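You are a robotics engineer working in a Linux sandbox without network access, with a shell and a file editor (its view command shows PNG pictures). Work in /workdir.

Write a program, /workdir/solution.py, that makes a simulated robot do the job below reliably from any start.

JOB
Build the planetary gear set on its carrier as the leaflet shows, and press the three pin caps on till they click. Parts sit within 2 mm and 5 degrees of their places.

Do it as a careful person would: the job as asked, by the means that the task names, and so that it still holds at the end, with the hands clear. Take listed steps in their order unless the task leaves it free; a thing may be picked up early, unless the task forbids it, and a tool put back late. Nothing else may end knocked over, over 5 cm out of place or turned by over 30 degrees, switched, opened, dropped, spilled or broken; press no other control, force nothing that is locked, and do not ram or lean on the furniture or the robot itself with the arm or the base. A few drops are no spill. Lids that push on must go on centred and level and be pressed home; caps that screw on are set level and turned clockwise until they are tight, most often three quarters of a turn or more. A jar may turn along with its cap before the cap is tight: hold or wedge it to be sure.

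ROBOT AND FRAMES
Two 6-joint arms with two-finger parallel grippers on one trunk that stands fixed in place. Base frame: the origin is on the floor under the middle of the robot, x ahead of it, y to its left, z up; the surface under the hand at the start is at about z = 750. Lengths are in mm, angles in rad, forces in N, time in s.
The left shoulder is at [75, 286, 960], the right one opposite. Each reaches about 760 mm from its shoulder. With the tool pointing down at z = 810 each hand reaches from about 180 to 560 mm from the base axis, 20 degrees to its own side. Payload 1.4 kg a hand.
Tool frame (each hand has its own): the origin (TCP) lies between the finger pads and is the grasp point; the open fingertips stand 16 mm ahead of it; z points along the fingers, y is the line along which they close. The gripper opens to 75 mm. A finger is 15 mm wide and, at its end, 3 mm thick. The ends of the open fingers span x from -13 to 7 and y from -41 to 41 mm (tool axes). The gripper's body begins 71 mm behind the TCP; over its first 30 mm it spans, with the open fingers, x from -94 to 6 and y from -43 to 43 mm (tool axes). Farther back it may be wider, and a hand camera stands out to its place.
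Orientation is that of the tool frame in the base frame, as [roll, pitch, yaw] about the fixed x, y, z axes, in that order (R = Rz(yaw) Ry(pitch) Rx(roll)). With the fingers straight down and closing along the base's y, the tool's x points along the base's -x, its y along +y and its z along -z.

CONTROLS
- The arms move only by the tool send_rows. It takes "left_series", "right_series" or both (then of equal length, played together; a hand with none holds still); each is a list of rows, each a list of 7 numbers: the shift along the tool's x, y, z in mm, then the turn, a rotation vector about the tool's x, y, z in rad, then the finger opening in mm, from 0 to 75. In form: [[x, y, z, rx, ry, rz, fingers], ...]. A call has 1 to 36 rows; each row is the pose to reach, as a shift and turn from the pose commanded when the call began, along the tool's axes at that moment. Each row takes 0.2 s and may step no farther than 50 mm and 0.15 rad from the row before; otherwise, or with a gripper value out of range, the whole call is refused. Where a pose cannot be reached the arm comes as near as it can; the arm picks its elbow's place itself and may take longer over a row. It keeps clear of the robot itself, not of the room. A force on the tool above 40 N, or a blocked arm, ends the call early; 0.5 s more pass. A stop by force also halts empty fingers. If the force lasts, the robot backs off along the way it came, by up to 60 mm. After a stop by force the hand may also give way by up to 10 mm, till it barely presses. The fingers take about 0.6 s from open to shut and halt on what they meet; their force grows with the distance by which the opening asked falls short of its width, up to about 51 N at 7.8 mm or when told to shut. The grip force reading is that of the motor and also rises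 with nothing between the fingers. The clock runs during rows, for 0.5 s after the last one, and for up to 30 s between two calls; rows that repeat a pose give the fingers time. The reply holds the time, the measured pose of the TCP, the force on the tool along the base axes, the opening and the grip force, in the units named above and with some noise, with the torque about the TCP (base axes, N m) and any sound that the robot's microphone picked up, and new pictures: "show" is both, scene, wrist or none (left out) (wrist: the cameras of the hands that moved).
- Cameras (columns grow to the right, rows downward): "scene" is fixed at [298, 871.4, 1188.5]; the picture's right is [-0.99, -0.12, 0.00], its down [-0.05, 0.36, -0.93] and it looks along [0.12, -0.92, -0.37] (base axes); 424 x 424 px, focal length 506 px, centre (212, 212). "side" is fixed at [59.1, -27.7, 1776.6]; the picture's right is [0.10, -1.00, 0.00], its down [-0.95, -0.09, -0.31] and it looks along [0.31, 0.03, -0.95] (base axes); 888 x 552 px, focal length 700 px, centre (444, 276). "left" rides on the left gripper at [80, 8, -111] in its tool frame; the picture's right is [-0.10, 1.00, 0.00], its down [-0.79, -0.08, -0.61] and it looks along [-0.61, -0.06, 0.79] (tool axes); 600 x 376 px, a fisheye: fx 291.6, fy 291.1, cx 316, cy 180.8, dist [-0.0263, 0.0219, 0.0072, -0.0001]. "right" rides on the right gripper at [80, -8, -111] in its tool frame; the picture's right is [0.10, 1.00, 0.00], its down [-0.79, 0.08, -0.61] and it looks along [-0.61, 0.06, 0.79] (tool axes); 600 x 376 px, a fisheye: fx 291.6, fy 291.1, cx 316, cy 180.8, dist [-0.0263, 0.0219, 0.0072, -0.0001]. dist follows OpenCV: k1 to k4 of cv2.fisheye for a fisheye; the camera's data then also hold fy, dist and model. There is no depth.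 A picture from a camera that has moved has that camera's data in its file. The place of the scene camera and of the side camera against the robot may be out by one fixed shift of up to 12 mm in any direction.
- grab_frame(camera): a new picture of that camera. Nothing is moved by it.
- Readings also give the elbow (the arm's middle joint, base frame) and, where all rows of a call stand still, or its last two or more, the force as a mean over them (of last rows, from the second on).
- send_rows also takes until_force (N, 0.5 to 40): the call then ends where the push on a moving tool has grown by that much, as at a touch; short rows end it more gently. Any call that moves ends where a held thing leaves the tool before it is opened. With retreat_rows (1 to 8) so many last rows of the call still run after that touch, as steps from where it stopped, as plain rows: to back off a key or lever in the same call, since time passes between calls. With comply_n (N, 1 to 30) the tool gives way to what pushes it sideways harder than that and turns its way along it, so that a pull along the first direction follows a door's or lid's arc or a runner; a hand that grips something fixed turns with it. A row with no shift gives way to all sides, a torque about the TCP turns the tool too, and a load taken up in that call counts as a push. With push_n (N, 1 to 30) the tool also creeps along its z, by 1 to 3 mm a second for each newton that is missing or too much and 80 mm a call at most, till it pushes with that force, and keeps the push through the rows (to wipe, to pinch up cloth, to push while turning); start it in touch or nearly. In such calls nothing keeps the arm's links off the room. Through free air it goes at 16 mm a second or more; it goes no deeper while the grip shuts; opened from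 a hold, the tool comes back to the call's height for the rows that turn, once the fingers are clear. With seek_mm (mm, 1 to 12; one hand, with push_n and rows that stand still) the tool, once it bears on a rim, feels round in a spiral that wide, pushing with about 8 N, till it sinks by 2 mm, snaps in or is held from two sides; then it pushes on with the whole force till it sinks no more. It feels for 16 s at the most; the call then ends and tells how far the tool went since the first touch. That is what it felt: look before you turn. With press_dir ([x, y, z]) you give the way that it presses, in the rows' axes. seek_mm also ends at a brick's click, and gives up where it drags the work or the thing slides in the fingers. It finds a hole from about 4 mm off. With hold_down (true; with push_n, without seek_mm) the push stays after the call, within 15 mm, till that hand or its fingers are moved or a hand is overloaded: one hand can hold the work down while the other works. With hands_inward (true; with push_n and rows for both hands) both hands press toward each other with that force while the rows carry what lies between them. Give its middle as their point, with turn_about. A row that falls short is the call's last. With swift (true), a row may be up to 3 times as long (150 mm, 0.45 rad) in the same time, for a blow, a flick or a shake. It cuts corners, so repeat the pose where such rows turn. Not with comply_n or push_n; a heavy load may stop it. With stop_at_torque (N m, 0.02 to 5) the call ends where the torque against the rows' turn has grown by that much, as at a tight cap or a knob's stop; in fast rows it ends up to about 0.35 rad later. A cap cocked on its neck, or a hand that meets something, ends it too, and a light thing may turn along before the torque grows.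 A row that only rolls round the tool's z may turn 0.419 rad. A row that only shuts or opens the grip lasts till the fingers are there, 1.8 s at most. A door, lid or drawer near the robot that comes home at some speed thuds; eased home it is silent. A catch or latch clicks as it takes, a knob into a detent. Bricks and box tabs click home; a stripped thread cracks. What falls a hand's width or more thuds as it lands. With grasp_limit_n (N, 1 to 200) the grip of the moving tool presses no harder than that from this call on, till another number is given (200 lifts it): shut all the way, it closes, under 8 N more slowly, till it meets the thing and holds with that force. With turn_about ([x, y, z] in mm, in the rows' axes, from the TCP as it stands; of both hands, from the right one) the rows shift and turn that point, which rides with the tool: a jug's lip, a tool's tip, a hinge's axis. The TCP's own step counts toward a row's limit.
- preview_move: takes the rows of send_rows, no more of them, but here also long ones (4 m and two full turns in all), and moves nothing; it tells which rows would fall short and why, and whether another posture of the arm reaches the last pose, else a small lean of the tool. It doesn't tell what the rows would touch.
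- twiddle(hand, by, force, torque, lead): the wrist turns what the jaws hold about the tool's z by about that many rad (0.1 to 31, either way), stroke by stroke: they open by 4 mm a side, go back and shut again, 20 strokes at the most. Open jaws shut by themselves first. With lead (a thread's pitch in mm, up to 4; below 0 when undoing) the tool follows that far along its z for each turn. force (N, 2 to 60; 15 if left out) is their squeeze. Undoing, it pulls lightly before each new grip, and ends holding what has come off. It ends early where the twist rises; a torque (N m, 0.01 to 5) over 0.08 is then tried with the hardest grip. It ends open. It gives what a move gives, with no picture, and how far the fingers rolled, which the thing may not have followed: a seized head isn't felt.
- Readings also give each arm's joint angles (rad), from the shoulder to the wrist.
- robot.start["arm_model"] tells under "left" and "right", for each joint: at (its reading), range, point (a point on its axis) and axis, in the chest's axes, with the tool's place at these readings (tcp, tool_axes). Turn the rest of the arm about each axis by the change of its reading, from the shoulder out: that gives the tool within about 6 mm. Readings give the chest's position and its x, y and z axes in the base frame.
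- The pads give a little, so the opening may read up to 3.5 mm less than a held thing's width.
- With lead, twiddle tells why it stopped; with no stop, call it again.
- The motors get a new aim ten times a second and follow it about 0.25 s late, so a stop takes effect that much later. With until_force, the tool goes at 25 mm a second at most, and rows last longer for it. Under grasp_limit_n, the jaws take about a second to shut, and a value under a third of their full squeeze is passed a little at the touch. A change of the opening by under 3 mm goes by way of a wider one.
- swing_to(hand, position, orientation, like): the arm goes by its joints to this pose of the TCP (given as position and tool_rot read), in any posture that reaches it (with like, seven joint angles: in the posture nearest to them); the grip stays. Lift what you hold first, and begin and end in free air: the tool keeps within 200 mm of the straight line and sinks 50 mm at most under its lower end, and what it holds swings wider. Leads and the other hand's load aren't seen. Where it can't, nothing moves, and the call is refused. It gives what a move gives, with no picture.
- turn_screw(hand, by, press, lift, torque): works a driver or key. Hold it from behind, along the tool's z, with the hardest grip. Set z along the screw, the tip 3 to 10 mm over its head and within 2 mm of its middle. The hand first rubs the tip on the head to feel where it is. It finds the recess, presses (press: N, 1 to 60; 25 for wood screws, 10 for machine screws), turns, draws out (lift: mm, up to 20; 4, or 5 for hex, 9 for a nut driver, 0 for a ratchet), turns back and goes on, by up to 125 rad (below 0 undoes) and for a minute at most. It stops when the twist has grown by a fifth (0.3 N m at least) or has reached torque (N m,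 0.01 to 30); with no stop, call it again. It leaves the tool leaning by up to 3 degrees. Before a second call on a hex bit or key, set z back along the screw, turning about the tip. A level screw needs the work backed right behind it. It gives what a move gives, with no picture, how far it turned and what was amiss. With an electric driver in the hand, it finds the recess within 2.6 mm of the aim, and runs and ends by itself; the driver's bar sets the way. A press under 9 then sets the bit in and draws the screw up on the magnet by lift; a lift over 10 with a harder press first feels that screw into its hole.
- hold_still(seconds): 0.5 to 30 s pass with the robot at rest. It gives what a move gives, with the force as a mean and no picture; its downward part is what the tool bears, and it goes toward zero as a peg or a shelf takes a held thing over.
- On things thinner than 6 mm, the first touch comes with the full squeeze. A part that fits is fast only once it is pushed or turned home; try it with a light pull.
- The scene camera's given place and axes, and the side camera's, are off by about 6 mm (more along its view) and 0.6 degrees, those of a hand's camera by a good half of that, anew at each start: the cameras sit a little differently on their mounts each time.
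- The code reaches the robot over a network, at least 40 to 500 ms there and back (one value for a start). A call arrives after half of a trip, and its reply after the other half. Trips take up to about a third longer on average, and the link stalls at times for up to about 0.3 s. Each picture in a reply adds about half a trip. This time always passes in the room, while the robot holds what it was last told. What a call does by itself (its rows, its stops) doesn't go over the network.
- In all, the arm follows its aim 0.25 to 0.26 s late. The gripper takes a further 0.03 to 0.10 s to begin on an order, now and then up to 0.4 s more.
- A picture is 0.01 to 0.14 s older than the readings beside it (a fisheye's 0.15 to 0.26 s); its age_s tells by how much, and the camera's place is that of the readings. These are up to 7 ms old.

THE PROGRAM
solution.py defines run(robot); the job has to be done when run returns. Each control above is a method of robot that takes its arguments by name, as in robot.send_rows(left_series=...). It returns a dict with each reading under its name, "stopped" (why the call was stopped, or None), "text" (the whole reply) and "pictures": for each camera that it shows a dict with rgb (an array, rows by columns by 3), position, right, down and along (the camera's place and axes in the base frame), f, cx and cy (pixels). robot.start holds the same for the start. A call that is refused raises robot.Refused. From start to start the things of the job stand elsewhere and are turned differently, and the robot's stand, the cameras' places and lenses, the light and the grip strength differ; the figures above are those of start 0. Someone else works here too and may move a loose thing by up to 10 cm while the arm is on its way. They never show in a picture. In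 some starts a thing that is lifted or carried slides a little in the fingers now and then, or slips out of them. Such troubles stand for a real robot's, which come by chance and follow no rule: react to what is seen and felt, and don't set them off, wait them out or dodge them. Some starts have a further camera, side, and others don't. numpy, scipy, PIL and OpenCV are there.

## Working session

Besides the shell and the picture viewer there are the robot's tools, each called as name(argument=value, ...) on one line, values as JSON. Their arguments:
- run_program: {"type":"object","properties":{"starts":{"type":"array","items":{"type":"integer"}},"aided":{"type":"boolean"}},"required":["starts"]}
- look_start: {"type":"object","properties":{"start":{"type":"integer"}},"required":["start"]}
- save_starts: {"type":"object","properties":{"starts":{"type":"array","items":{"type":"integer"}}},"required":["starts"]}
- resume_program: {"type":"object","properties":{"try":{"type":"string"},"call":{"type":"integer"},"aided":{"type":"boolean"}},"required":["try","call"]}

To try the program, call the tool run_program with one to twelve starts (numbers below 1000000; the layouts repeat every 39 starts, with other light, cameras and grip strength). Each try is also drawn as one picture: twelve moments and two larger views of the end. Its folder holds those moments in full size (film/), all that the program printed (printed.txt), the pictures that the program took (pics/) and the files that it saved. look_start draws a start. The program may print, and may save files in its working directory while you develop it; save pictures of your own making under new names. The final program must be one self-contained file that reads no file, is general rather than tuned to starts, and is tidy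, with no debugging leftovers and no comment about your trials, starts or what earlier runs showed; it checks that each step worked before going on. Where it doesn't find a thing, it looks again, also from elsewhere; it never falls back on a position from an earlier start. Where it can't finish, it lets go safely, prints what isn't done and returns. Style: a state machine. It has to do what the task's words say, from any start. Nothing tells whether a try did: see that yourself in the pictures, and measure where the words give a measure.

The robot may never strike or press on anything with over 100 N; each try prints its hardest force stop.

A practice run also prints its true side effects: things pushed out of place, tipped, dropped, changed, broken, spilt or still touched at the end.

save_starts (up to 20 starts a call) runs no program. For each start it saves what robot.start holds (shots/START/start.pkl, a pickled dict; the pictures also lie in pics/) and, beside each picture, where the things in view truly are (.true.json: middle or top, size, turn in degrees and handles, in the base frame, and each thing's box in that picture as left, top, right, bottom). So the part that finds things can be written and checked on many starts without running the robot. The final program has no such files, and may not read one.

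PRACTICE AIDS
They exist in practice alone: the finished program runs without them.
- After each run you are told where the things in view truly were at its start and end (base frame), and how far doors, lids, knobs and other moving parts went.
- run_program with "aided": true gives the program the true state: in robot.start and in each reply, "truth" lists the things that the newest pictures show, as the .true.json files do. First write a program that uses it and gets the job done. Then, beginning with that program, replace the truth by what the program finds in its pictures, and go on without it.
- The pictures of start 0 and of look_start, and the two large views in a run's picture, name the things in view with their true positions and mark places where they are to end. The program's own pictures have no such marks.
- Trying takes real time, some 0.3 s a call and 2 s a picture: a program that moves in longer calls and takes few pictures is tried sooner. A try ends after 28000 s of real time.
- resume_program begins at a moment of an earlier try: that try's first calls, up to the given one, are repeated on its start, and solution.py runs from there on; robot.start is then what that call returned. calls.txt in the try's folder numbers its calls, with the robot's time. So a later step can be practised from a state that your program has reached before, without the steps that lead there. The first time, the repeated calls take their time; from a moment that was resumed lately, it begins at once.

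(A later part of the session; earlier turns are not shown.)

```bash
pkill -f evaldet; cd /workdir; free -m; wc -l src/*.py; cat src/10_base.py src/20_shapes.py
```

```text
               total        used        free      shared  buff/cache   available
Mem:            3984         299        3764          13          88        3684
Swap:              0           0           0
  146 src/10_base.py
  153 src/20_shapes.py
  298 src/30_view.py
  151 src/40_world.py
  167 src/50_arm.py
  134 src/55_scout.py
  126 src/60_plan.py
  136 src/70_handle.py
  171 src/80_job.py
   51 src/debug.py
 1533 total
"""Build the planetary gear set on its carrier and press the three pin caps home.

The hand cameras find the parts and, as a by-product, calibrate the arms. Every part
is picked, measured in the fingers, lined up with the carrier in the same picture,
lowered by touch and checked. Lengths are in mm, angles in rad, forces in N.
"""
from dataclasses import dataclass, field, replace
from functools import cache
from itertools import islice, product

import cv2
import numpy as np
from scipy.spatial.transform import Rotation

HANDS = ("left", "right")
TABLE = 750.0
UP = np.array([0.0, 0.0, 1.0])
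DEG = np.pi / 180
FULL_OPEN = 75.0
SAFE_HEIGHT = 872.0                         # of the empty tool while it travels
FINGERTIP = np.array([7.0, 0.0, 16.0])      # the fingers' leading corner, tool frame


# ---------------------------------------------------------------- rigid motions

def frame(axes=np.eye(3), at=(0, 0, 0)):
    pose = np.eye(4)
    pose[:3, :3], pose[:3, 3] = axes, at
    return pose


def spin(vector):
    return cv2.Rodrigues(np.asarray(vector, float))[0]


def upright(at, yaw=0.0):
    return frame(spin(yaw * UP), at)


def inverse(pose):
    return frame(pose[:3, :3].T, -pose[:3, :3].T @ pose[:3, 3])


def carry(pose, points):
    return np.asarray(points, float) @ pose[:3, :3].T + pose[:3, 3]


def nudged(pose, change):
    """The pose shifted by change[:3] and turned on the spot by change[3:], in outer axes."""
    return frame(spin(change[3:]) @ pose[:3, :3], pose[:3, 3] + change[:3])


def raised(pose, height):
    return frame(pose[:3, :3], pose[:3, 3] + height * UP)


def change_to(goal, pose):
    """The change that nudges pose onto goal."""
    turn = Rotation.from_matrix(goal[:3, :3] @ pose[:3, :3].T).as_rotvec()
    return np.r_[goal[:3, 3] - pose[:3, 3], turn]


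def lever(offsets):
    """How points at these offsets from a pose's origin move with a change of the pose."""
    offsets = np.atleast_2d(offsets)
    turning = np.cross(np.eye(3), offsets[:, None]).transpose(0, 2, 1)
    return np.concatenate([np.broadcast_to(np.eye(3), turning.shape), turning], 2)


def tool_axes(heading, lean):
    """Fingers down and closing level, their tips leaning towards the heading."""
    return spin(heading * UP) @ spin([0, -lean, 0]) @ np.diag([-1.0, 1, -1])


def yaw_of(pose):
    return np.arctan2(pose[1, 0] - pose[0, 1], pose[0, 0] + pose[1, 1])


def tilt_of(pose):
    return np.arccos(np.clip(pose[2, 2], -1, 1))


def wrapped(angle, period=2 * np.pi):
    return (angle + period / 2) % period - period / 2


def polar(radius, angle, z=0.0):
    return np.stack(np.broadcast_arrays(radius * np.cos(angle), radius * np.sin(angle), z), -1)


def length(vectors):
    return np.sqrt(np.einsum("...i,...i", vectors, vectors))


def unit(vectors):
    return vectors / (length(vectors)[..., None] + 1e-12)


class Chain:
    """An arm's kinematics as its motors read them."""
    JOINTS = [0, 1, 3, 4, 5, 6]

    def __init__(self, start, hand):
        model = start["arm_model"][hand]
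        chest = np.round(start["chest position"], -1)
        self.axes = unit(np.array(model["axis"], float)[self.JOINTS])
        self.points = np.array(model["point"])[self.JOINTS] + chest
        self.home = np.array(model["at"])[self.JOINTS]
        self.limits = np.array(model["range"])[self.JOINTS]
        axes = Rotation.from_matrix(np.array(model["tool_axes"]).T).as_matrix()
        self.tool = frame(axes, model["tcp"] + chest)
        self.base = self.points[0]

    def forward(self, angles):
        """The tool's pose and the matrix of its changes with the joint angles."""
        pose, axes, points = np.eye(4), [], []
        for axis, point, turn in zip(self.axes, self.points, angles - self.home):
            axes.append(pose[:3, :3] @ axis)
            points.append(carry(pose, point))
            turned = spin(axis * turn)
            pose = pose @ frame(turned, point - turned @ point)
        pose = pose @ self.tool
        return pose, np.vstack([np.cross(axes, pose[:3, 3] - points).T, np.transpose(axes)])

    def solve(self, goal, guess=None):
        """Joint angles for a tool pose, or None if there are none."""
        if guess is None:
            out = carry(goal, [-44, 0, -240]) - self.base
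            bearing, heading = np.arctan2(out[1], out[0]), np.arctan2(goal[1, 1], goal[0, 1]) - np.pi / 2
            guess = [bearing, 0.5, 1.6, 0.8, np.pi / 2, wrapped(bearing - heading)]
        angles = np.array(guess, float)
        for _ in range(20):
            pose, slopes = self.forward(angles)
            step = np.linalg.solve(slopes, change_to(goal, pose))
            angles += step / max(1.0, np.abs(step).max() / 0.4)
            if np.abs(step).max() < 1e-4:
                return angles
            if angles[2] < 0:
                break
        return None

    def slack(self, angles):
        """How far the joints are from their limits and the elbow from straight."""
        if angles is None:
            return -1.0
        return min((angles - self.limits[:, 0]).min(), (self.limits[:, 1] - angles).min(), angles[2] - 0.4)


# ---------------------------------------------------------------- the parts

@dataclass(frozen=True)
class Edge:
    """A visible edge of a round feature, in the frame of its part (origin mid-underside).

    With a top it is the outline of a wall from z to top, otherwise a rim at z, of which
    only the near (half = 1) or the far half (-1) may show. The picture gets darker (-1)
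    or brighter (1) going outwards over it, or either (0).
    """
    radius: float
    z: float
    outwards: int = 0
    half: int = 0
    top: float = None
    at: tuple = (0.0, 0.0)
    arm_end: bool = False   # only the half away from the part's axis exists

    def moved(self, offset):
        return replace(self, z=self.z + offset[2], top=self.top and self.top + offset[2],
                       at=tuple(self.at + np.asarray(offset[:2])))

    def trace(self, eye):
        """Points along the edge as seen from eye, with its outward normals and tangents."""
        towards = np.arctan2(eye[1] - self.at[1], eye[0] - self.at[0])
        if self.top is None:
            count = int(np.clip(4 * self.radius, 20, 160))
            angles = (np.arange(count) + 0.5) * 2 * np.pi / count
            angles = towards + angles[self.half * np.cos(angles) >= 0.15 * abs(self.half)]
            if self.arm_end:
                angles = angles[polar(1, angles)[:, :2] @ self.at > 0]
            heights, tangents = self.z, polar(1, angles + np.pi / 2)
        else:
            count = int((self.top - self.z) / 2) + 1
            aside = np.arccos(min(1.0, self.radius / length(eye[:2] - self.at)))
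            angles = np.repeat([towards - aside, towards + aside], count)
            heights, tangents = np.tile(np.linspace(self.z, self.top, count), 2), np.tile(UP, (2 * count, 1))
        return polar(self.radius, angles, heights) + [*self.at, 0], polar(1, angles), tangents


@dataclass(frozen=True)
class Solid:
    """An upright cylinder or tube that hides what lies behind it and is in the fingers' way."""
    radius: float
    z: float
    top: float
    inner: float = -np.inf
    at: tuple = (0.0, 0.0)

    def moved(self, offset):
        return replace(self, z=self.z + offset[2], top=self.top + offset[2], at=tuple(self.at + np.asarray(offset[:2])))

    def hides(self, points, eye):
        """Which points it hides from eye; those on its own surface get no margin."""
        sight, centre = eye - points, self.at - points[:, :2]
        margin = np.where(length(centre) > self.radius + 1.5, 1.0, -1.0)
        enter, leave = ((z - points[:, 2]) / sight[:, 2] for z in (self.z - margin, self.top + margin))
        enter = np.maximum(enter, 0)
        closest = np.clip((centre * sight[:, :2]).sum(1) / (sight[:, :2] ** 2).sum(1), enter, leave)
        near, *ends = (length(centre - along[:, None] * sight[:, :2]) for along in (closest, enter, leave))
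        return (points[:, 2] < self.top - 0.6) & (near < self.radius + margin) & (np.maximum(*ends) > self.inner)

    def clearance(self, points):
        distance = length(points[:, :2] - self.at)
        return np.maximum(np.maximum(distance - self.radius, self.inner - distance), points[:, 2] - self.top).min()


@dataclass(frozen=True)
class Hold:
    """How a part is gripped."""
    width: float
    tips: float             # height of the fingertips over the part's underside
    aside: float = 0.0      # distance of the grip from the part's axis


@dataclass(frozen=True)
class Kind:
    name: str
    count: int
    radius: float
    height: float
    edges: tuple
    solids: tuple = ()
    hold: Hold = None
    folds: int = 0          # teeth or arms


def at_pins(*features, reach=1.0):
    return tuple(f.moved(pin * reach) for pin in PINS for f in features)


PINS = polar(33.0, np.arange(3) * 2 * np.pi / 3)
DISC_HEIGHT = 30.0          # of the carrier's face, the origin of its frame, over the table
PIN_TOP, POST_TOP = 35.0, 26.0

CARRIER = Kind("carrier", 1, 58, PIN_TOP,
               (Edge(58.1, 0, -1), Edge(10.9, 1.7), Edge(6, 4, top=23), Edge(6, 24.6, half=1), Edge(4.6, POST_TOP))
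               + at_pins(Edge(4.9, 2, top=20), Edge(4.9, 0, 1, 1), Edge(4, 24.5, top=32), Edge(4, 33.8, half=1),
                         Edge(2.8, PIN_TOP)),
               (Solid(58, -30, -1), Solid(6, 0, POST_TOP))
               + at_pins(Solid(4.9, 0, 22), Solid(4, 22, PIN_TOP)))
WASHER = Kind("washer", 3, 12, 2, (Edge(12, 2), Edge(5.1, 2)), (Solid(12, 0, 0.8),), Hold(24, 0))
BEARING = Kind("bearing", 3, 8, 20, (Edge(8, 20, -1), Edge(5, 19.8, 1), Edge(7.6, 1, 0, 1), Edge(7.7, 2, top=17)),
               (Solid(8, 0, 20),), Hold(16, 7))
SUN = Kind("sun", 1, 20, 46, (Edge(10.9, 46), Edge(6.3, 46, 1), Edge(10.9, 22, top=44), Edge(10.9, 20, 0, 1)),
           (Solid(19.5, 0, 20), Solid(11, 20, 46)), Hold(22, 28), folds=18)
PLANET = Kind("planet", 3, 16.5, 20, (Edge(8.15, 19.6, 1),), (Solid(16.5, 0, 20),), Hold(32.5, 7), folds=15)
RING = Kind("ring", 1, 57, 19, (Edge(57, 19, -1),), (Solid(57, 0, 19, 46),), Hold(10, 5, 52), folds=48)
SPIDER = Kind("spider", 1, 44, 16,
              (Edge(16.9, 16, -1), Edge(12.2, 16, 1)) + at_pins(Edge(3.9, 4, 1), Edge(10.9, 4, -1, arm_end=True)),
              (Solid(17, 0, 16),) + at_pins(Solid(11, 0, 4)) + at_pins(Solid(11, 0, 4), reach=0.65), Hold(34, 6), folds=3)
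CAP = Kind("cap", 3, 8, 11, (Edge(8.1, 11, 0, -1), Edge(7.9, 1.2, 0, 1), Edge(8, 1.5, top=9.5)), (Solid(8, 0, 11),), Hold(16, 3))
KINDS = (CARRIER, RING, SPIDER, SUN, PLANET, WASHER, BEARING, CAP)


@dataclass(frozen=True)
class Step:
    """One part's place on the carrier, and the height at which it first meets something there."""
    kind: Kind
    seat: tuple
    entry: float


def on_pins(kind, z, entry):
    return tuple(Step(kind, tuple(pin + z * UP), entry) for pin in PINS)


LEAFLET = (*on_pins(WASHER, 0, PIN_TOP), *on_pins(BEARING, 2, PIN_TOP), Step(SUN, (0, 0, 2), POST_TOP),
           *on_pins(PLANET, 2, PIN_TOP), Step(RING, (0, 0, 0), 22), Step(SPIDER, (0, 0, 22.5), 48),
           *on_pins(CAP, 26.5, PIN_TOP))

# One finger's corners and the stretches of its outline; y counts outwards from its pad.
FINGER = np.array([[7, 0, 16], [7, 3, 16], [-7, 0, 16], [-7, 3, 16], [6, 7.5, -7], [-23, 7.5, -7], [-23, 0, -7],
                   [6, 26, -48], [-50, 26, -45], [6, 27, -66], [6, 0, -66], [-50, 0, -45], [-55, 0, -66]], float)
FINGER_OUTLINE = (([7, 2.9, 14.5], [6.3, 6.55, -4], 14), ([5.9, 9.35, -11], [5.5, 18.6, -35], 6),
                  ([-6.8, 0, 14.5], [-28.5, 0, -14], 14), ([7, 0.4, 16], [7, 2.3, 16], 4))


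def finger_points(points, opening, side):
    return (np.asarray(points) + [0, opening / 2, 0]) * [1, side, 1]


def hand_points(opening):
    """Points on the fingers, the gripper's body and its camera, in the tool frame."""
    finger = []
    for z in (16, 11, 6, 1, -4, -9, -15, -22, -30, -39, -48, -58):
        back, thick = np.interp(z, [-66, -45, -14, 16], [-55, -50, -28, -7]), np.interp(z, [-48, -35, -4, 16], [26, 19, 6.5, 3])
        finger += [(x, y, z) for x in np.linspace(back, 7, int((7 - back) / 6) + 1) for y in (0, thick)]
    body = [(x, y, -70) for x in np.linspace(-94, 6, 6) for y in np.linspace(-50, 50, 6)]
    camera = [(x, y, z) for x in (40, 68, 94) for y in (-22, 0, 22) for z in (-99, -126)]
    return np.vstack([finger_points(finger, opening, -1), finger_points(finger, opening, 1), body, camera])
```

```bash
cd /workdir; cat src/30_view.py
```

```text
# ---------------------------------------------------------------- pictures

FINE = (2.5, 2, 1.5, 1.5)
COARSE = (12, 10, 8, 6, 4, *FINE)


def sample(image, pixels):
    flat = np.asarray(pixels, np.float32).reshape(-1, 2)
    padded = np.pad(flat, ((0, -len(flat) % 512 + 512), (0, 0))).reshape(-1, 512, 2)
    values = cv2.remap(image, padded, None, cv2.INTER_LINEAR)
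    return values.reshape(-1, *image.shape[2:])[:len(flat)].reshape(np.shape(pixels)[:-1] + image.shape[2:])


class View:
    """A hand camera's picture, with the best estimate of where the tool was."""

    def __init__(self, picture, tool, mount, opening):
        self.lens, self.tool, self.mount, self.opening = picture, tool, mount, opening
        self.rgb = picture["rgb"].astype(np.float32)
        self.clear = self._clear_pixels()

    @property
    def camera(self):
        return self.tool @ self.mount

    @property
    def eye(self):
        return self.camera[:3, 3]

    def project(self, points):
        local, lens = carry(inverse(self.camera), points), self.lens
        off_axis = length(local[..., :2]) + 1e-9
        angle = np.arctan2(off_axis, local[..., 2])
        bent = angle * np.polyval([*lens["dist"][::-1], 1], angle ** 2)
        return local[..., :2] * (bent / off_axis)[..., None] * [lens["f"], lens["fy"]] + [lens["cx"], lens["cy"]]

    def _clear_pixels(self):
        """1 where the picture shows the room rather than the gripper or the lens's rim."""
        clear = np.zeros(self.rgb.shape[:2], np.uint8)
        cv2.circle(clear, (int(self.lens["cx"]), int(self.lens["cy"])), 292, 1, -1)
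        clear[:2], clear[:, :2], clear[:, -2:], clear[262:] = 0, 0, 0, 0
        for side in (-1, 1):
            corners = self.project(carry(self.tool, finger_points(FINGER, self.opening, side)))
            for piece in (corners[:7], corners[4:]):
                cv2.fillConvexPoly(clear, cv2.convexHull(np.round(piece).astype(np.int32)), 0)
        return cv2.erode(clear, np.ones((5, 5), np.uint8)).astype(np.float32)

    def shows(self, points):
        return sample(self.clear, self.project(points)) > 0.99

    def cues(self):
        """Per pixel: how unlike the green mat, how bright (log) and how orange it is."""
        smooth = cv2.GaussianBlur(self.rgb, (0, 0), 0.9)
        red, green, blue = np.moveaxis(smooth, 2, 0)
        mat = (self.clear > 0) & (green > 1.08 * np.maximum(red, blue) + 1)
        if mat.sum() > 500:
            smooth = smooth * np.float32([40, 58, 45] / np.median(smooth[mat], 0))
        red, green, blue = np.moveaxis(smooth, 2, 0)
        light = smooth.mean(2) + 8
        foreign = np.clip(1.15 - (green - np.maximum(red, blue)) / light / 0.2, 0, 1)
        orange = np.clip((np.minimum(red, 1.5 * green) - blue) / (light + 12) / 0.45, 0, 1) * (red > 0.95 * green)
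        return np.dstack([foreign, np.log(light / 56), orange, np.ones_like(light)]) * self.clear[..., None]

    def contrast(self, pixels, normals, outwards, offsets):
        """The strength of the edge across each normal, at these offsets along it (half a pixel apart)."""
        offsets = np.r_[offsets[0] - 1, offsets[0] - 0.5, offsets, offsets[-1] + 0.5, offsets[-1] + 1]
        line = pixels[:, None] + offsets[:, None] * normals[:, None]
        along = normals[:, None, ::-1] * [1, -1]
        profile = sum(sample(self.rgb, line + k * along) for k in (-0.8, 0, 0.8)) / 3
        slope = profile[:, 4:] + profile[:, 3:-1] - profile[:, 1:-3] - profile[:, :-4]
        strength = length(slope) * (slope.sum(2) * outwards[:, None] >= 0)
        return strength / (profile.mean((1, 2))[:, None] + 40)


@dataclass
class Fit:
    pose: np.ndarray
    support: float          # share of the edge points in view that lie on an edge of the picture
    seen: float             # share of the edge points that are in view

    def good(self, support=0.5, seen=0.3):
        return self.support >= support and self.seen >= seen


def trace_edges(view, edges, solids, pose, blockers=()):
    """The points of the edges that the view should show, in the part's frame."""
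    eye = carry(inverse(pose), view.eye)
    traced = [edge.trace(eye) for edge in edges]
    points, normals, tangents = (np.vstack(column) for column in zip(*traced))
    outwards = np.concatenate([np.full(len(t[0]), edge.outwards) for edge, t in zip(edges, traced)])
    shown = view.shows(carry(pose, points))
    for owner, bodies in ((pose, solids), *blockers):
        relative = inverse(owner) @ pose
        for solid in bodies:
            shown &= ~solid.hides(carry(relative, points), carry(relative, eye))
    return points[shown], normals[shown], tangents[shown], outwards[shown], shown.mean()


def edge_pixels(view, pose, points, normals, tangents):
    pixels = view.project(carry(pose, points))
    across = unit(view.project(carry(pose, points + 0.1 * tangents)) - pixels)[:, ::-1] * [1, -1]
    out = view.project(carry(pose, points + 0.1 * normals)) - pixels
    return pixels, across * np.where((across * out).sum(1) < 0, -1, 1)[:, None]


def pixel_slopes(view, pose, points, across):
    """How far the points move across their edges with a change of the pose."""
    world = carry(pose, points)
    moves = view.project(world[:, None] + 0.01 * np.eye(3)) - view.project(world)[:, None]
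    return np.einsum("nip,np,nij->nj", moves * 100, across, lever(world - pose[:3, 3]))


def align(view, trace, pose, spread, reach, widths=FINE):
    """Fit traced edges to the picture, starting from a pose that is right to within spread.

    A search of all shifts of up to reach pixels comes first, then rounds of robust least
    squares, in which each point looks for its edge within these widths.
    """
    change, stiffness, fresh = np.zeros(6), np.diag(1 / np.square(spread)), True
    for width in (reach, *widths):
        current = nudged(pose, change)
        points, normals, tangents, outwards, seen = trace(current)
        if len(points) < 6:
            return Fit(pose, 0.0, seen)
        pixels, across = edge_pixels(view, current, points, normals, tangents)
        offsets = np.arange(-2 * np.ceil(width) - 1, 2 * np.ceil(width) + 2) / 2
        strength = view.contrast(pixels, across, outwards, offsets)
        index = np.arange(len(points))
        if fresh:
            fresh = False
            shifts = np.stack(np.meshgrid(offsets[1::2], offsets[1::2]), -1).reshape(-1, 2)
            shifts = shifts[length(shifts) <= reach]
            votes = np.sqrt(strength)[index, np.round(2 * (shifts @ across.T - offsets[0])).astype(int)].mean(1)
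            miss = across @ shifts[np.argmax(votes * (1 - 0.1 * (length(shifts) / reach) ** 2))]
            weight = np.ones(len(points))
        else:
            peak = 1 + np.argmax((strength * np.exp(-0.5 * (offsets / width) ** 2))[:, 1:-1], 1)
            before, best, after = (strength[index, peak + k] for k in (-1, 0, 1))
            miss = offsets[peak] + np.clip((after - before) / (4 * (2 * best - before - after) + 1e-6), -0.5, 0.5)
            found = (best >= np.maximum(before, after)) & (best > 0.2)
            weight = found * np.minimum(1, best / 0.6) / (1 + (3 * miss / width) ** 2)
        slopes = pixel_slopes(view, current, points, across)
        weighted = slopes.T * weight * min(4, 120 / len(points))
        change = change + np.linalg.solve(weighted @ slopes + stiffness, weighted @ miss - stiffness @ change)
    return Fit(nudged(pose, change), float(np.mean(found & (np.abs(miss) < 0.8))), seen)


def fit_shape(view, shape, pose, spread, reach, blockers=(), widths=FINE):
    return align(view, lambda at: trace_edges(view, shape.edges, shape.solids, at, blockers), pose, spread, reach, widths)


def fit_fingers(view):
    """Where the fingers really are, as a pose of the tool."""
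    lines = [np.linspace(*finger_points([a, b], view.opening, side), count)
             for side in (-1, 1) for a, b, count in FINGER_OUTLINE]
    tangents = np.vstack([np.gradient(line, axis=0) for line in lines])
    traced = np.vstack(lines), tangents, unit(tangents), np.zeros(len(tangents)), 1.0
    starts = [nudged(view.tool, np.r_[depth * view.camera[:3, 2], 0, 0, 0]) for depth in range(-15, 16, 3)]
    fits = [align(view, lambda at: traced, start, spread_of(5, 5, 0.05 * DEG, 0.05 * DEG), 14) for start in starts]
    return max(fits, key=lambda fit: fit.support)


def spread_of(shift, height, tilt, yaw):
    return np.array([shift, shift, height, tilt, tilt, yaw])


class TopView:
    """A view's cues as maps of level planes, one cell to a square millimetre."""
    FOREIGN, LIGHT, ORANGE = range(3)

    def __init__(self, view, middle, half_width):
        self.view, self.cues = view, view.cues()
        self.plane, self.mean = cache(self.plane), cache(self.mean)
        steps = np.arange(4 * (half_width // 2) + 1.0) - half_width
        self.cells = np.stack(np.meshgrid(middle[0] + steps, middle[1] + steps, indexing="ij"), -1)
        self.steep = length(self.cells - view.eye[:2]) < 1.5 * (view.eye[2] - TABLE)

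    def would_show(self, part):
        rim = carry(part.pose, polar(part.kind.radius + 8, np.arange(8) * np.pi / 4, [[0], [part.kind.height]]))
        return bool(self.view.shows(rim).all() and length(part.place - self.view.eye[:2]) < 1.1 * (self.view.eye[2] - TABLE))

    def plane(self, height):
        corners = np.dstack([self.cells[::4, ::4], np.full(self.steep[::4, ::4].shape, TABLE + height)])
        pixels = sample(self.view.project(corners).astype(np.float32), (self.cells - self.cells[0, 0])[..., ::-1] / 4)
        return cv2.remap(self.cues, pixels, None, cv2.INTER_LINEAR)

    def mean(self, cue, height, inner, outer, share=0.75):
        """A cue's mean over a ring round each cell; NaN where too little of the ring is in view."""
        steps = np.arange(-np.ceil(outer), np.ceil(outer) + 1)
        distance = np.hypot(steps[:, None], steps)
        ring = np.float32((distance >= inner) & (distance <= outer))
        total, shown = cv2.split(cv2.filter2D(self.plane(height)[..., [cue, 3]].copy(), -1, ring / ring.sum(),
                                              borderType=cv2.BORDER_CONSTANT))
        return np.where(shown > share, total / np.maximum(shown, share), np.nan)

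    def likeness(self, kind):
        """Per cell, the tests that a part of this kind standing there passes with values above 0."""
        def body(*ring):
            return (self.mean(self.FOREIGN, *ring) - 0.65) / 0.3

        def mat(*ring):
            return (0.55 - self.mean(self.FOREIGN, *ring, share=0.4)) / 0.4

        def light(*ring):
            return self.mean(self.LIGHT, *ring)

        def orange(*ring):
            return self.mean(self.ORANGE, *ring)

        def steel(*ring):
            return np.minimum((light(*ring) - 0.3) / 0.3, (0.4 - orange(*ring)) / 0.2)

        if kind is CARRIER:
            return body(30, 45, 55), mat(0, 84, 92), light(30, 45, 55) - light(30, 61, 65) - 0.1, orange(8, 62, 72) * 20 - 0.3
        if kind is RING:
            return steel(19, 51, 56), mat(10, 5, 30), mat(10, 68, 74), light(19, 51, 56) - light(19, 38, 45)
        if kind is SPIDER:
            arms = self.mean(self.FOREIGN, 4, 24, 38)
            return steel(16, 13, 16), light(16, 13, 16) - light(16, 0, 9) - 0.3, mat(2, 48, 54), 1 - abs(arms - 0.45) / 0.25
        if kind is SUN:
            return body(20, 0, 17), body(3, 0, 17), body(46, 0, 10), mat(10, 28, 33), (-0.2 - light(20, 0, 17)) / 0.5
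        if kind is PLANET:
            return steel(20, 9, 12.5), body(3, 9, 12.5), mat(10, 24, 28), light(20, 9, 12.5) - light(20, 0, 6) - 0.3
        if kind is WASHER:
            return (orange(2, 0, 12) - 0.25) / 0.5, (0.2 - orange(2, 15, 19)) / 0.2, mat(2, 17, 24)
        if kind is BEARING:
            return steel(20, 5.5, 7.5), body(10, 0, 6), mat(10, 14, 18), light(20, 5.5, 7.5) - light(20, 0, 3.5) - 0.2
        hole = np.maximum(*(light(z, 5.5, 7.5) - light(z, 0, 3.5) for z in (11, 17)))
        return (body(10, 0, 6), body(2, 0, 6), mat(5, 12, 15), (0.3 - hole) / 0.2, (1.1 - light(11, 0, 6)) / 0.5,
                (0.15 - orange(10, 0, 6)) / 0.1)

    def candidates(self, kind):
        tests = np.minimum(np.nan_to_num(self.likeness(kind), nan=-1), 1.5)
        score = np.where((tests.min(0) > 0) & self.steep, tests.min(0) + tests.mean(0), 0)
        for _ in range(kind.count + 3):
            cell = np.unravel_index(score.argmax(), score.shape)
            if score[cell] <= 0:
                return
            yield self.cells[cell]
            score[length(self.cells - self.cells[cell]) < kind.radius + 6] = 0


def rest_height(kind):
    return TABLE + DISC_HEIGHT * (kind is CARRIER)


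def locate(view, kind, pose, reach):
    """Fit a part near the given upright pose, finding the turn of arms or pins and a washer's slant as well."""
    height = length(pose[:3, 3] - view.eye) / 100
    spread = spread_of(8, height, 0.7 * DEG, 4 * DEG)
    if kind is WASHER:
        spread = spread_of(8, 2 * height, 8 * DEG, 1 * DEG)
        fits = [fit_shape(view, kind, pose, spread, reach)]
        if fits[0].support < 0.65:
            slants = polar(np.array([[30], [55]]) * DEG, np.arange(10) * np.pi / 5).reshape(-1, 3)
            fits += [fit_shape(view, kind, frame(spin(slant), pose[:3, 3]), spread, reach) for slant in slants]
        return max(fits, key=lambda fit: fit.support * fit.seen)
    if kind is CARRIER:
        spread = spread_of(15, 15, 4 * DEG, 4 * DEG)
        pose = fit_shape(view, replace(kind, edges=kind.edges[:1], solids=()), pose, spread, reach, widths=COARSE).pose
    elif kind is SPIDER:
        pose = fit_shape(view, replace(kind, edges=kind.edges[:2], solids=()), pose, spread, reach).pose
    else:
        return fit_shape(view, kind, pose, spread, reach)
    turns = [pose @ upright([0, 0, 0], yaw) for yaw in np.arange(-60, 60, 1.5) * DEG]
    return fit_shape(view, kind, max(turns, key=lambda turned: edge_strength(view, kind, turned)), spread, 2)


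def edge_strength(view, shape, pose):
    points, normals, tangents, outwards, _ = trace_edges(view, shape.edges, shape.solids, pose)
    if not len(points):
        return 0.0
    pixels, across = edge_pixels(view, pose, points, normals, tangents)
    return np.sqrt(view.contrast(pixels, across, outwards, np.array([-0.5, 0, 0.5])).max(1)).mean()


def covers(shape, pose, point, eye):
    """Whether a part takes up the spot of the picture where a point is seen."""
    beyond = point + (point - eye) * (point[2] - TABLE + 3) / (eye[2] - point[2])
    beyond, eye = carry(inverse(pose), [beyond, eye])
    return any(solid.hides(beyond[None], eye)[0] for solid in shape.solids)


def detect(top, kinds, known=()):
    """The parts on the table that a top view shows, as (kind, fit) pairs; known are (shape, pose) pairs."""
    found, taken, eye = [], list(known), top.view.eye
    for kind in kinds:
        for place in top.candidates(kind):
            pose = upright([*place, rest_height(kind)])
            if any(covers(*other, pose[:3, 3] + 0.7 * kind.height * UP, eye) for other in taken):
                continue
            fit = locate(top.view, kind, pose, np.ceil(1 + 1500 / length(pose[:3, 3] - eye)))
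            if fit.good(0.45 if len(kind.edges) > 2 or kind is PLANET else 0.55, 0.5):
                found.append((kind, fit))
                taken.append((kind, fit.pose))
    return found
```

```bash
cd /workdir; cat src/40_world.py src/50_arm.py
```

```text
# ---------------------------------------------------------------- map and calibration

@dataclass(eq=False)
class Part:
    kind: Kind
    pose: np.ndarray
    belief: float = 0.0     # rises with each sighting, falls when its place is seen empty
    present: bool = True
    trusted: bool = False   # whether the calibration may rest on it
    handed: bool = False    # whether it has been set down on its way
    shape: Kind = None      # its kind's, together with what has been built onto it

    def __post_init__(self):
        self.shape = self.kind

    def build_on(self, step):
        self.shape = replace(self.shape, edges=self.shape.edges + tuple(e.moved(step.seat) for e in step.kind.edges),
                             solids=self.shape.solids + tuple(s.moved(step.seat) for s in step.kind.solids))

    @property
    def place(self):
        return self.pose[:2, 3]


@dataclass(eq=False)
class Shot:
    """One picture's lines of sight to points of parts."""
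    hand: str
    reading: np.ndarray
    effects: np.ndarray     # of the arm's errors on the tool's pose
    drift: np.ndarray = field(default_factory=lambda: np.zeros(6))
    sights: list = field(default_factory=list)


class Mat:
    """Where the table has been seen bare. Anything else is taken to be the higher the wider it is."""
    CELL = 2.0
    CORNER = np.array([120.0, -560.0])
    CELLS = np.dstack([CORNER + CELL * np.dstack(np.mgrid[:340, :560]), np.full((340, 560), TABLE)])

    def __init__(self):
        self.bare = np.zeros(self.CELLS.shape[:2], bool)
        self.room = self.depth = np.zeros(self.bare.shape, np.float32)

    def note(self, view, cues):
        foreign, _, _, clear = cv2.split(cv2.remap(cues, view.project(self.CELLS).astype(np.float32), None, cv2.INTER_LINEAR))
        near = length(self.CELLS - view.eye) < min(380.0, 2 * (view.eye[2] - TABLE))
        self.bare |= near & (cv2.blur(foreign + 1 - clear, (3, 3)) < 0.42)

    def refresh(self, parts):
        """Work out the distances to and into what is neither bare mat nor one of these parts."""
        known = self.bare.astype(np.uint8)
        for part in parts:
            row, column = np.round((part.place - self.CORNER) / self.CELL).astype(int)
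            cv2.circle(known, (int(column), int(row)), int((part.kind.radius + 5) / self.CELL), 1, -1)
        known = cv2.morphologyEx(known, cv2.MORPH_CLOSE, np.ones((3, 3), np.uint8))
        self.room, self.depth = (self.CELL * cv2.distanceTransform(mask, cv2.DIST_L2, 3) for mask in (known, 1 - known))

    def at(self, layer, points):
        return sample(layer, (points[..., 1::-1] - self.CORNER[::-1]) / self.CELL)

    def clearance(self, points):
        above = points[:, 2] - TABLE - 12 - 1.4 * np.minimum(self.at(self.depth, points), 60)
        return np.maximum(self.at(self.room, points) + 3 - self.at(self.depth, points), above).min()


class World:
    """The parts' places and the arms' errors, adjusted together to agree with all pictures.

    An arm's errors are offsets of its joints, its base and its tool. What these leave
    unexplained in a picture (play, sag) is that picture's drift.
    """
    ERROR_SPREAD = np.r_[np.array([1.5, 1.5, 1.5, 2, 2, 3]) * DEG,
                         spread_of(2, 2, 0.3 * DEG, 0.1 * DEG), spread_of(1.5, 1.5, 0.4 * DEG, 0.4 * DEG)]
    DRIFT_SPREAD = spread_of(1.4, 1.3, 0.35 * DEG, 0.2 * DEG)
    SIGHT_SPREAD = 0.0016

    def __init__(self):
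        self.errors = {hand: np.zeros(len(self.ERROR_SPREAD)) for hand in HANDS}
        self.mounts, self.parts, self.shots, self.mat = {}, [], [], Mat()

    def standing(self):
        return [part for part in self.parts if part.present]

    def of_kind(self, kind):
        return sorted((p for p in self.parts if p.kind is kind and p.present), key=lambda p: -p.belief)

    def tool_pose(self, shot):
        return nudged(shot.reading, shot.effects @ self.errors[shot.hand] + shot.drift)

    def add_sight(self, shot, view, part, pose):
        """Note that the shot shows the part at this pose."""
        if part.kind is CARRIER:
            points = np.vstack([polar(58, np.arange(6) * np.pi / 3), PINS + PIN_TOP * UP])
        else:
            points = np.array([part.kind.height * UP])
        if part.kind.folds == 3 or part.kind is CARRIER:
            turn = yaw_of(part.pose) - yaw_of(pose)
            pose = pose @ upright([0, 0, 0], turn - wrapped(turn, 2 * np.pi / 3))
        rays = unit(carry(inverse(view.camera) @ pose, points))
        shot.sights += [(part, point, ray) for point, ray in zip(points, rays)]

    def adjust(self, rounds=2):
        """Least squares over all shots, with each shot's drift eliminated on the way."""
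        parts = [part for part in self.parts if part.trusted]
        shots = [shot for shot in self.shots if any(part.trusted for part, _, _ in shot.sights)]
        size = len(self.ERROR_SPREAD)
        spread = np.concatenate([self.ERROR_SPREAD] * 2 + [[100, 100, 6 if p.kind is WASHER else 0.01, 1] for p in parts])
        for _ in range(rounds):
            normal = np.diag(spread ** -2.0)
            offsets = [[0, 0, part.pose[2, 3] - rest_height(part.kind), 0] for part in parts]
            pull = -normal @ np.concatenate([self.errors[hand] for hand in HANDS] + offsets)
            drifts = []
            for shot in shots:
                miss, by_drift, by_rest = self._misses(shot, parts, len(spread))
                inner = np.linalg.inv(by_drift.T @ by_drift + np.diag(self.DRIFT_SPREAD ** -2.0))
                link, own = by_drift.T @ by_rest, -by_drift.T @ miss - shot.drift / self.DRIFT_SPREAD ** 2
                normal += by_rest.T @ by_rest - link.T @ inner @ link
                pull += -by_rest.T @ miss - link.T @ inner @ own
                drifts.append((inner @ own, inner @ link))
            step = np.linalg.solve(normal, pull)
            for shot, (own, link) in zip(shots, drifts):
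                shot.drift = shot.drift + own - link @ step
            for index, hand in enumerate(HANDS):
                self.errors[hand] = self.errors[hand] + step[index * size:(index + 1) * size]
            for part, (x, y, z, yaw) in zip(parts, step[2 * size:].reshape(-1, 4)):
                part.pose = nudged(part.pose, np.array([x, y, z, 0, 0, yaw]))

    def _misses(self, shot, parts, unknowns):
        """By how much the shot's lines of sight miss their points, and the slopes of that."""
        tool, size = self.tool_pose(shot), len(self.ERROR_SPREAD)
        camera = tool @ self.mounts[shot.hand]
        owners, points, rays = zip(*(sight for sight in shot.sights if sight[0].trusted))
        origins = np.array([part.pose[:3, 3] for part in owners])
        points = np.array([carry(part.pose, point) for part, point in zip(owners, points)])
        rays, offsets = np.array(rays) @ camera[:3, :3].T, points - camera[:3, 3]
        across = (np.eye(3) - rays[:, :, None] * rays[:, None]) / (length(offsets) * self.SIGHT_SPREAD)[:, None, None]
        miss = np.einsum("nij,nj->ni", across, offsets)
        if shot.drift.any():
            trust = 1 / np.sqrt(1 + (length(miss) / 3) ** 2)
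            across, miss = across * trust[:, None, None], miss * trust[:, None]
        by_drift = -(across @ lever(points - tool[:3, 3])).reshape(-1, 6)
        by_rest = np.zeros((len(by_drift), unknowns))
        first = HANDS.index(shot.hand) * size
        by_rest[:, first:first + size] = by_drift @ shot.effects
        for row, (part, slopes) in enumerate(zip(owners, across @ lever(points - origins))):
            first = 2 * size + 4 * parts.index(part)
            by_rest[3 * row:3 * row + 3, first:first + 4] = slopes[:, [0, 1, 2, 5]]
        return miss.ravel(), by_drift, by_rest


# ---------------------------------------------------------------- an arm

class Setback(Exception):
    """A step did not work out; it may be tried again."""


class Arm:
    """One arm, moved by true poses: its readings corrected by the world's calibration."""

    def __init__(self, robot, hand, world):
        self.robot, self.hand, self.world = robot, hand, world
        self.chain = Chain(robot.start, hand)
        self.drift, self.free_force, self.sway_angle, self.clicks = np.zeros(6), 0.0, 0.0, 0
        self._note(robot.start)
        self.aim, self.order = self.reading, FULL_OPEN
        lens = robot.start["pictures"][hand]
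        axes = Rotation.from_matrix(np.transpose([lens["right"], lens["down"], lens["along"]])).as_matrix()
        self.given_mount = world.mounts[hand] = inverse(self.reading) @ frame(axes, lens["position"])

    def _note(self, reply):
        axes = Rotation.from_euler("xyz", reply[self.hand + "_tool_rot"]).as_matrix()
        self.reading = frame(axes, reply[self.hand + "_position"])
        self.angles = np.array(reply[self.hand + "_joint angles"])[Chain.JOINTS]
        self.opening = reply[self.hand + "_width"]
        self.force = np.array(reply[self.hand + "_contact_force"])
        self.clicks += any(word in str(reply.get("heard", "")) for word in ("snap", "click"))

    def effects(self, angles):
        """How the errors of joints, base and tool change the tool's pose."""
        pose, by_joints = self.chain.forward(angles)
        by_base = np.vstack([lever(pose[:3, 3] - self.chain.base)[0], np.eye(6)[3:]])
        return np.hstack([by_joints, by_base, np.kron(np.eye(2), pose[:3, :3])])

    def error(self, angles):
        return self.effects(angles) @ self.world.errors[self.hand] + self.drift

    @property
    def pose(self):
        return nudged(self.reading, self.error(self.angles))

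    def angles_for(self, goal):
        """The joint readings at which the tool is truly at goal, or None."""
        angles = self.chain.solve(goal)
        for _ in range(2):
            if angles is not None:
                angles = self.chain.solve(nudged(goal, -self.error(angles)), angles)
        return angles

    def slack(self, goal):
        return self.chain.slack(self.angles_for(goal))

    def reading_for(self, goal):
        angles = self.angles_for(goal)
        if angles is None:
            raise Setback("a pose is out of reach")
        return self.chain.forward(angles)[0]

    def send(self, aims, **options):
        """Play these commanded poses, one to a row, and return the last reply."""
        for first in range(0, len(aims), 36):
            batch = aims[first:first + 36]
            moves = [change_to(inverse(self.aim) @ aim, np.eye(4)) for aim in batch]
            reply = self.robot.send_rows(**{self.hand + "_series": [[*map(float, move), float(self.order)] for move in moves]},
                                         **options)
            self._note(reply)
            self.aim = batch[-1]
            if reply["stopped"] or "now the measured" in reply["text"] or "out of reach" in reply["text"]:
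                self.aim = self.reading
                break
        return reply

    def line_to(self, aim, pace):
        change = change_to(aim, self.aim)
        count = int(max(length(change[:3]) / pace, length(change[3:]) / 0.1)) + 1
        return [nudged(self.aim, change * k / count) for k in range(1, count + 1)]

    def move(self, goal, pace=20):
        """Go straight to a pose."""
        return self.send(self.line_to(self.reading_for(goal), pace))

    def shift(self, offset, pace=10, **options):
        """Go straight by an offset, keeping whatever the command leads the tool by."""
        return self.send(self.line_to(nudged(self.aim, np.r_[offset, 0, 0, 0]), pace), **options)

    def relax(self):
        """Take the load off whatever the tool bears on."""
        self.send(self.line_to(self.reading, 12))

    def wiggle(self, change, sway, twist=0.0, pivot=(0, 0, 0), rows=12):
        """Change the pose, swaying through the middle in ever new directions and twisting about an upright axis.

        That frees the joints from their friction and lets a part find its way in. The axis
        goes through the pivot, a point in the tool's frame.
        """
        aims = []
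        for row in range(1, rows + 1):
            self.sway_angle += 17 * DEG
            aim = nudged(self.aim, change * row / rows)
            axis, aside = carry(aim, pivot), polar(sway * np.sin(row * np.pi / 3), self.sway_angle)
            aims.append(upright(axis + aside, twist * np.sin(2 * np.pi * row / rows)) @ frame(at=-axis) @ aim)
        if self.send(aims)["stopped"]:
            raise Setback("the hand was stopped")

    def descend(self, goal, push=4.0, free=0.0, sway=2.0, twist=0.0, pivot=(0, 0, 0)):
        """Wiggle down to goal, or until the tool bears on something with push newtons.

        Down to the height free over goal it steers; below, the sides are left to what guides
        it. Returns the height over goal at which it ends.
        """
        wanted, lag = self.reading_for(goal), 0.0
        while True:
            miss = change_to(wanted, self.reading)
            height, load = -miss[2], self.force[2] - self.free_force
            if height < 0.8 or lag > 13 + push or (lag > 3 and load > push):
                return height
            steering = height > free + 0.5 and lag < 5
            change = miss * (0.7 if steering else 0.0)
            change[2] = -np.clip(height - free if steering and height > free + 2.5 else height, 2.5, 7.0)
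            self.wiggle(change, sway, twist, pivot)
            lag = max(0.0, lag - change[2] - (wanted[2, 3] + height - self.reading[2, 3]))
            if steering and lag < 2:
                self.free_force += 0.4 * (self.force[2] - self.free_force)
            note("descend", change_to(self.reading, wanted)[:3], change_to(self.reading, wanted)[3:] / DEG, "lead", change_to(self.aim, self.reading)[:3], "lag %.1f" % lag, self.force, "%.1f" % self.free_force)

    def travel(self, goal, height, pace=35):
        """Go to a pose by way of the given height, swinging by the joints up there."""
        if length(self.aim[:3, 3] - self.reading[:3, 3]) > 12:
            self.relax()
        self.drift = np.zeros(6)
        start = self.pose
        stops = [self.angles_for(raised(pose, max(0.0, height - pose[2, 3]))) for pose in (start, goal)]
        stops = [self.chain.solve(self.aim, self.angles), *stops, self.angles_for(goal)]
        if any(angles is None for angles in stops):
            raise Setback("the way is out of reach")
        aims = []
        for leg, (a, b) in enumerate(zip(stops, stops[1:])):
            ends = [self.chain.forward(angles)[0] for angles in (a, b)]
            fine = [self.chain.forward(a + (b - a) * t)[0] if leg == 1 else nudged(ends[0], t * change_to(ends[1], ends[0]))
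                    for t in np.linspace(0, 1, 61)]
            if leg == 1:
                floor = np.linspace(ends[0][2, 3], ends[1][2, 3], 61)
                fine = [raised(pose, max(0.0, z - pose[2, 3])) for pose, z in zip(fine, floor)]
            steps = np.array([change_to(q, p) for p, q in zip(fine, fine[1:])])
            cost = np.r_[0, np.cumsum(np.maximum(length(steps[:, :3]) / pace, length(steps[:, 3:]) / 0.1))]
            if cost[-1] > 0.02:
                marks = np.linspace(0, cost[-1], int(cost[-1]) + 2)[1:]
                aims += [fine[min(k, 60)] for k in np.searchsorted(cost, marks - 1e-9)]
        reply = self.send(aims or [self.aim])
        if reply["stopped"] or length(self.pose[:3, 3] - goal[:3, 3]) > 25:
            raise Setback("the arm did not get there")
        self.free_force = self.force[2]

    def grip(self, opening, **options):
        self.order = float(np.clip(opening, 0, FULL_OPEN))
        return self.send([self.aim] * 2, **options)

    def look(self):
        """A new picture, and the shot that its sightings go into."""
        return self.view_of(self.send([self.aim], show="wrist")["pictures"][self.hand])

    def view_of(self, picture):
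        axes = Rotation.from_matrix(np.transpose([picture["right"], picture["down"], picture["along"]])).as_matrix()
        self.reading = frame(axes, picture["position"]) @ inverse(self.given_mount)
        shot = Shot(self.hand, self.reading, self.effects(self.angles))
        return View(picture, self.pose, self.world.mounts[self.hand], self.opening), shot
```

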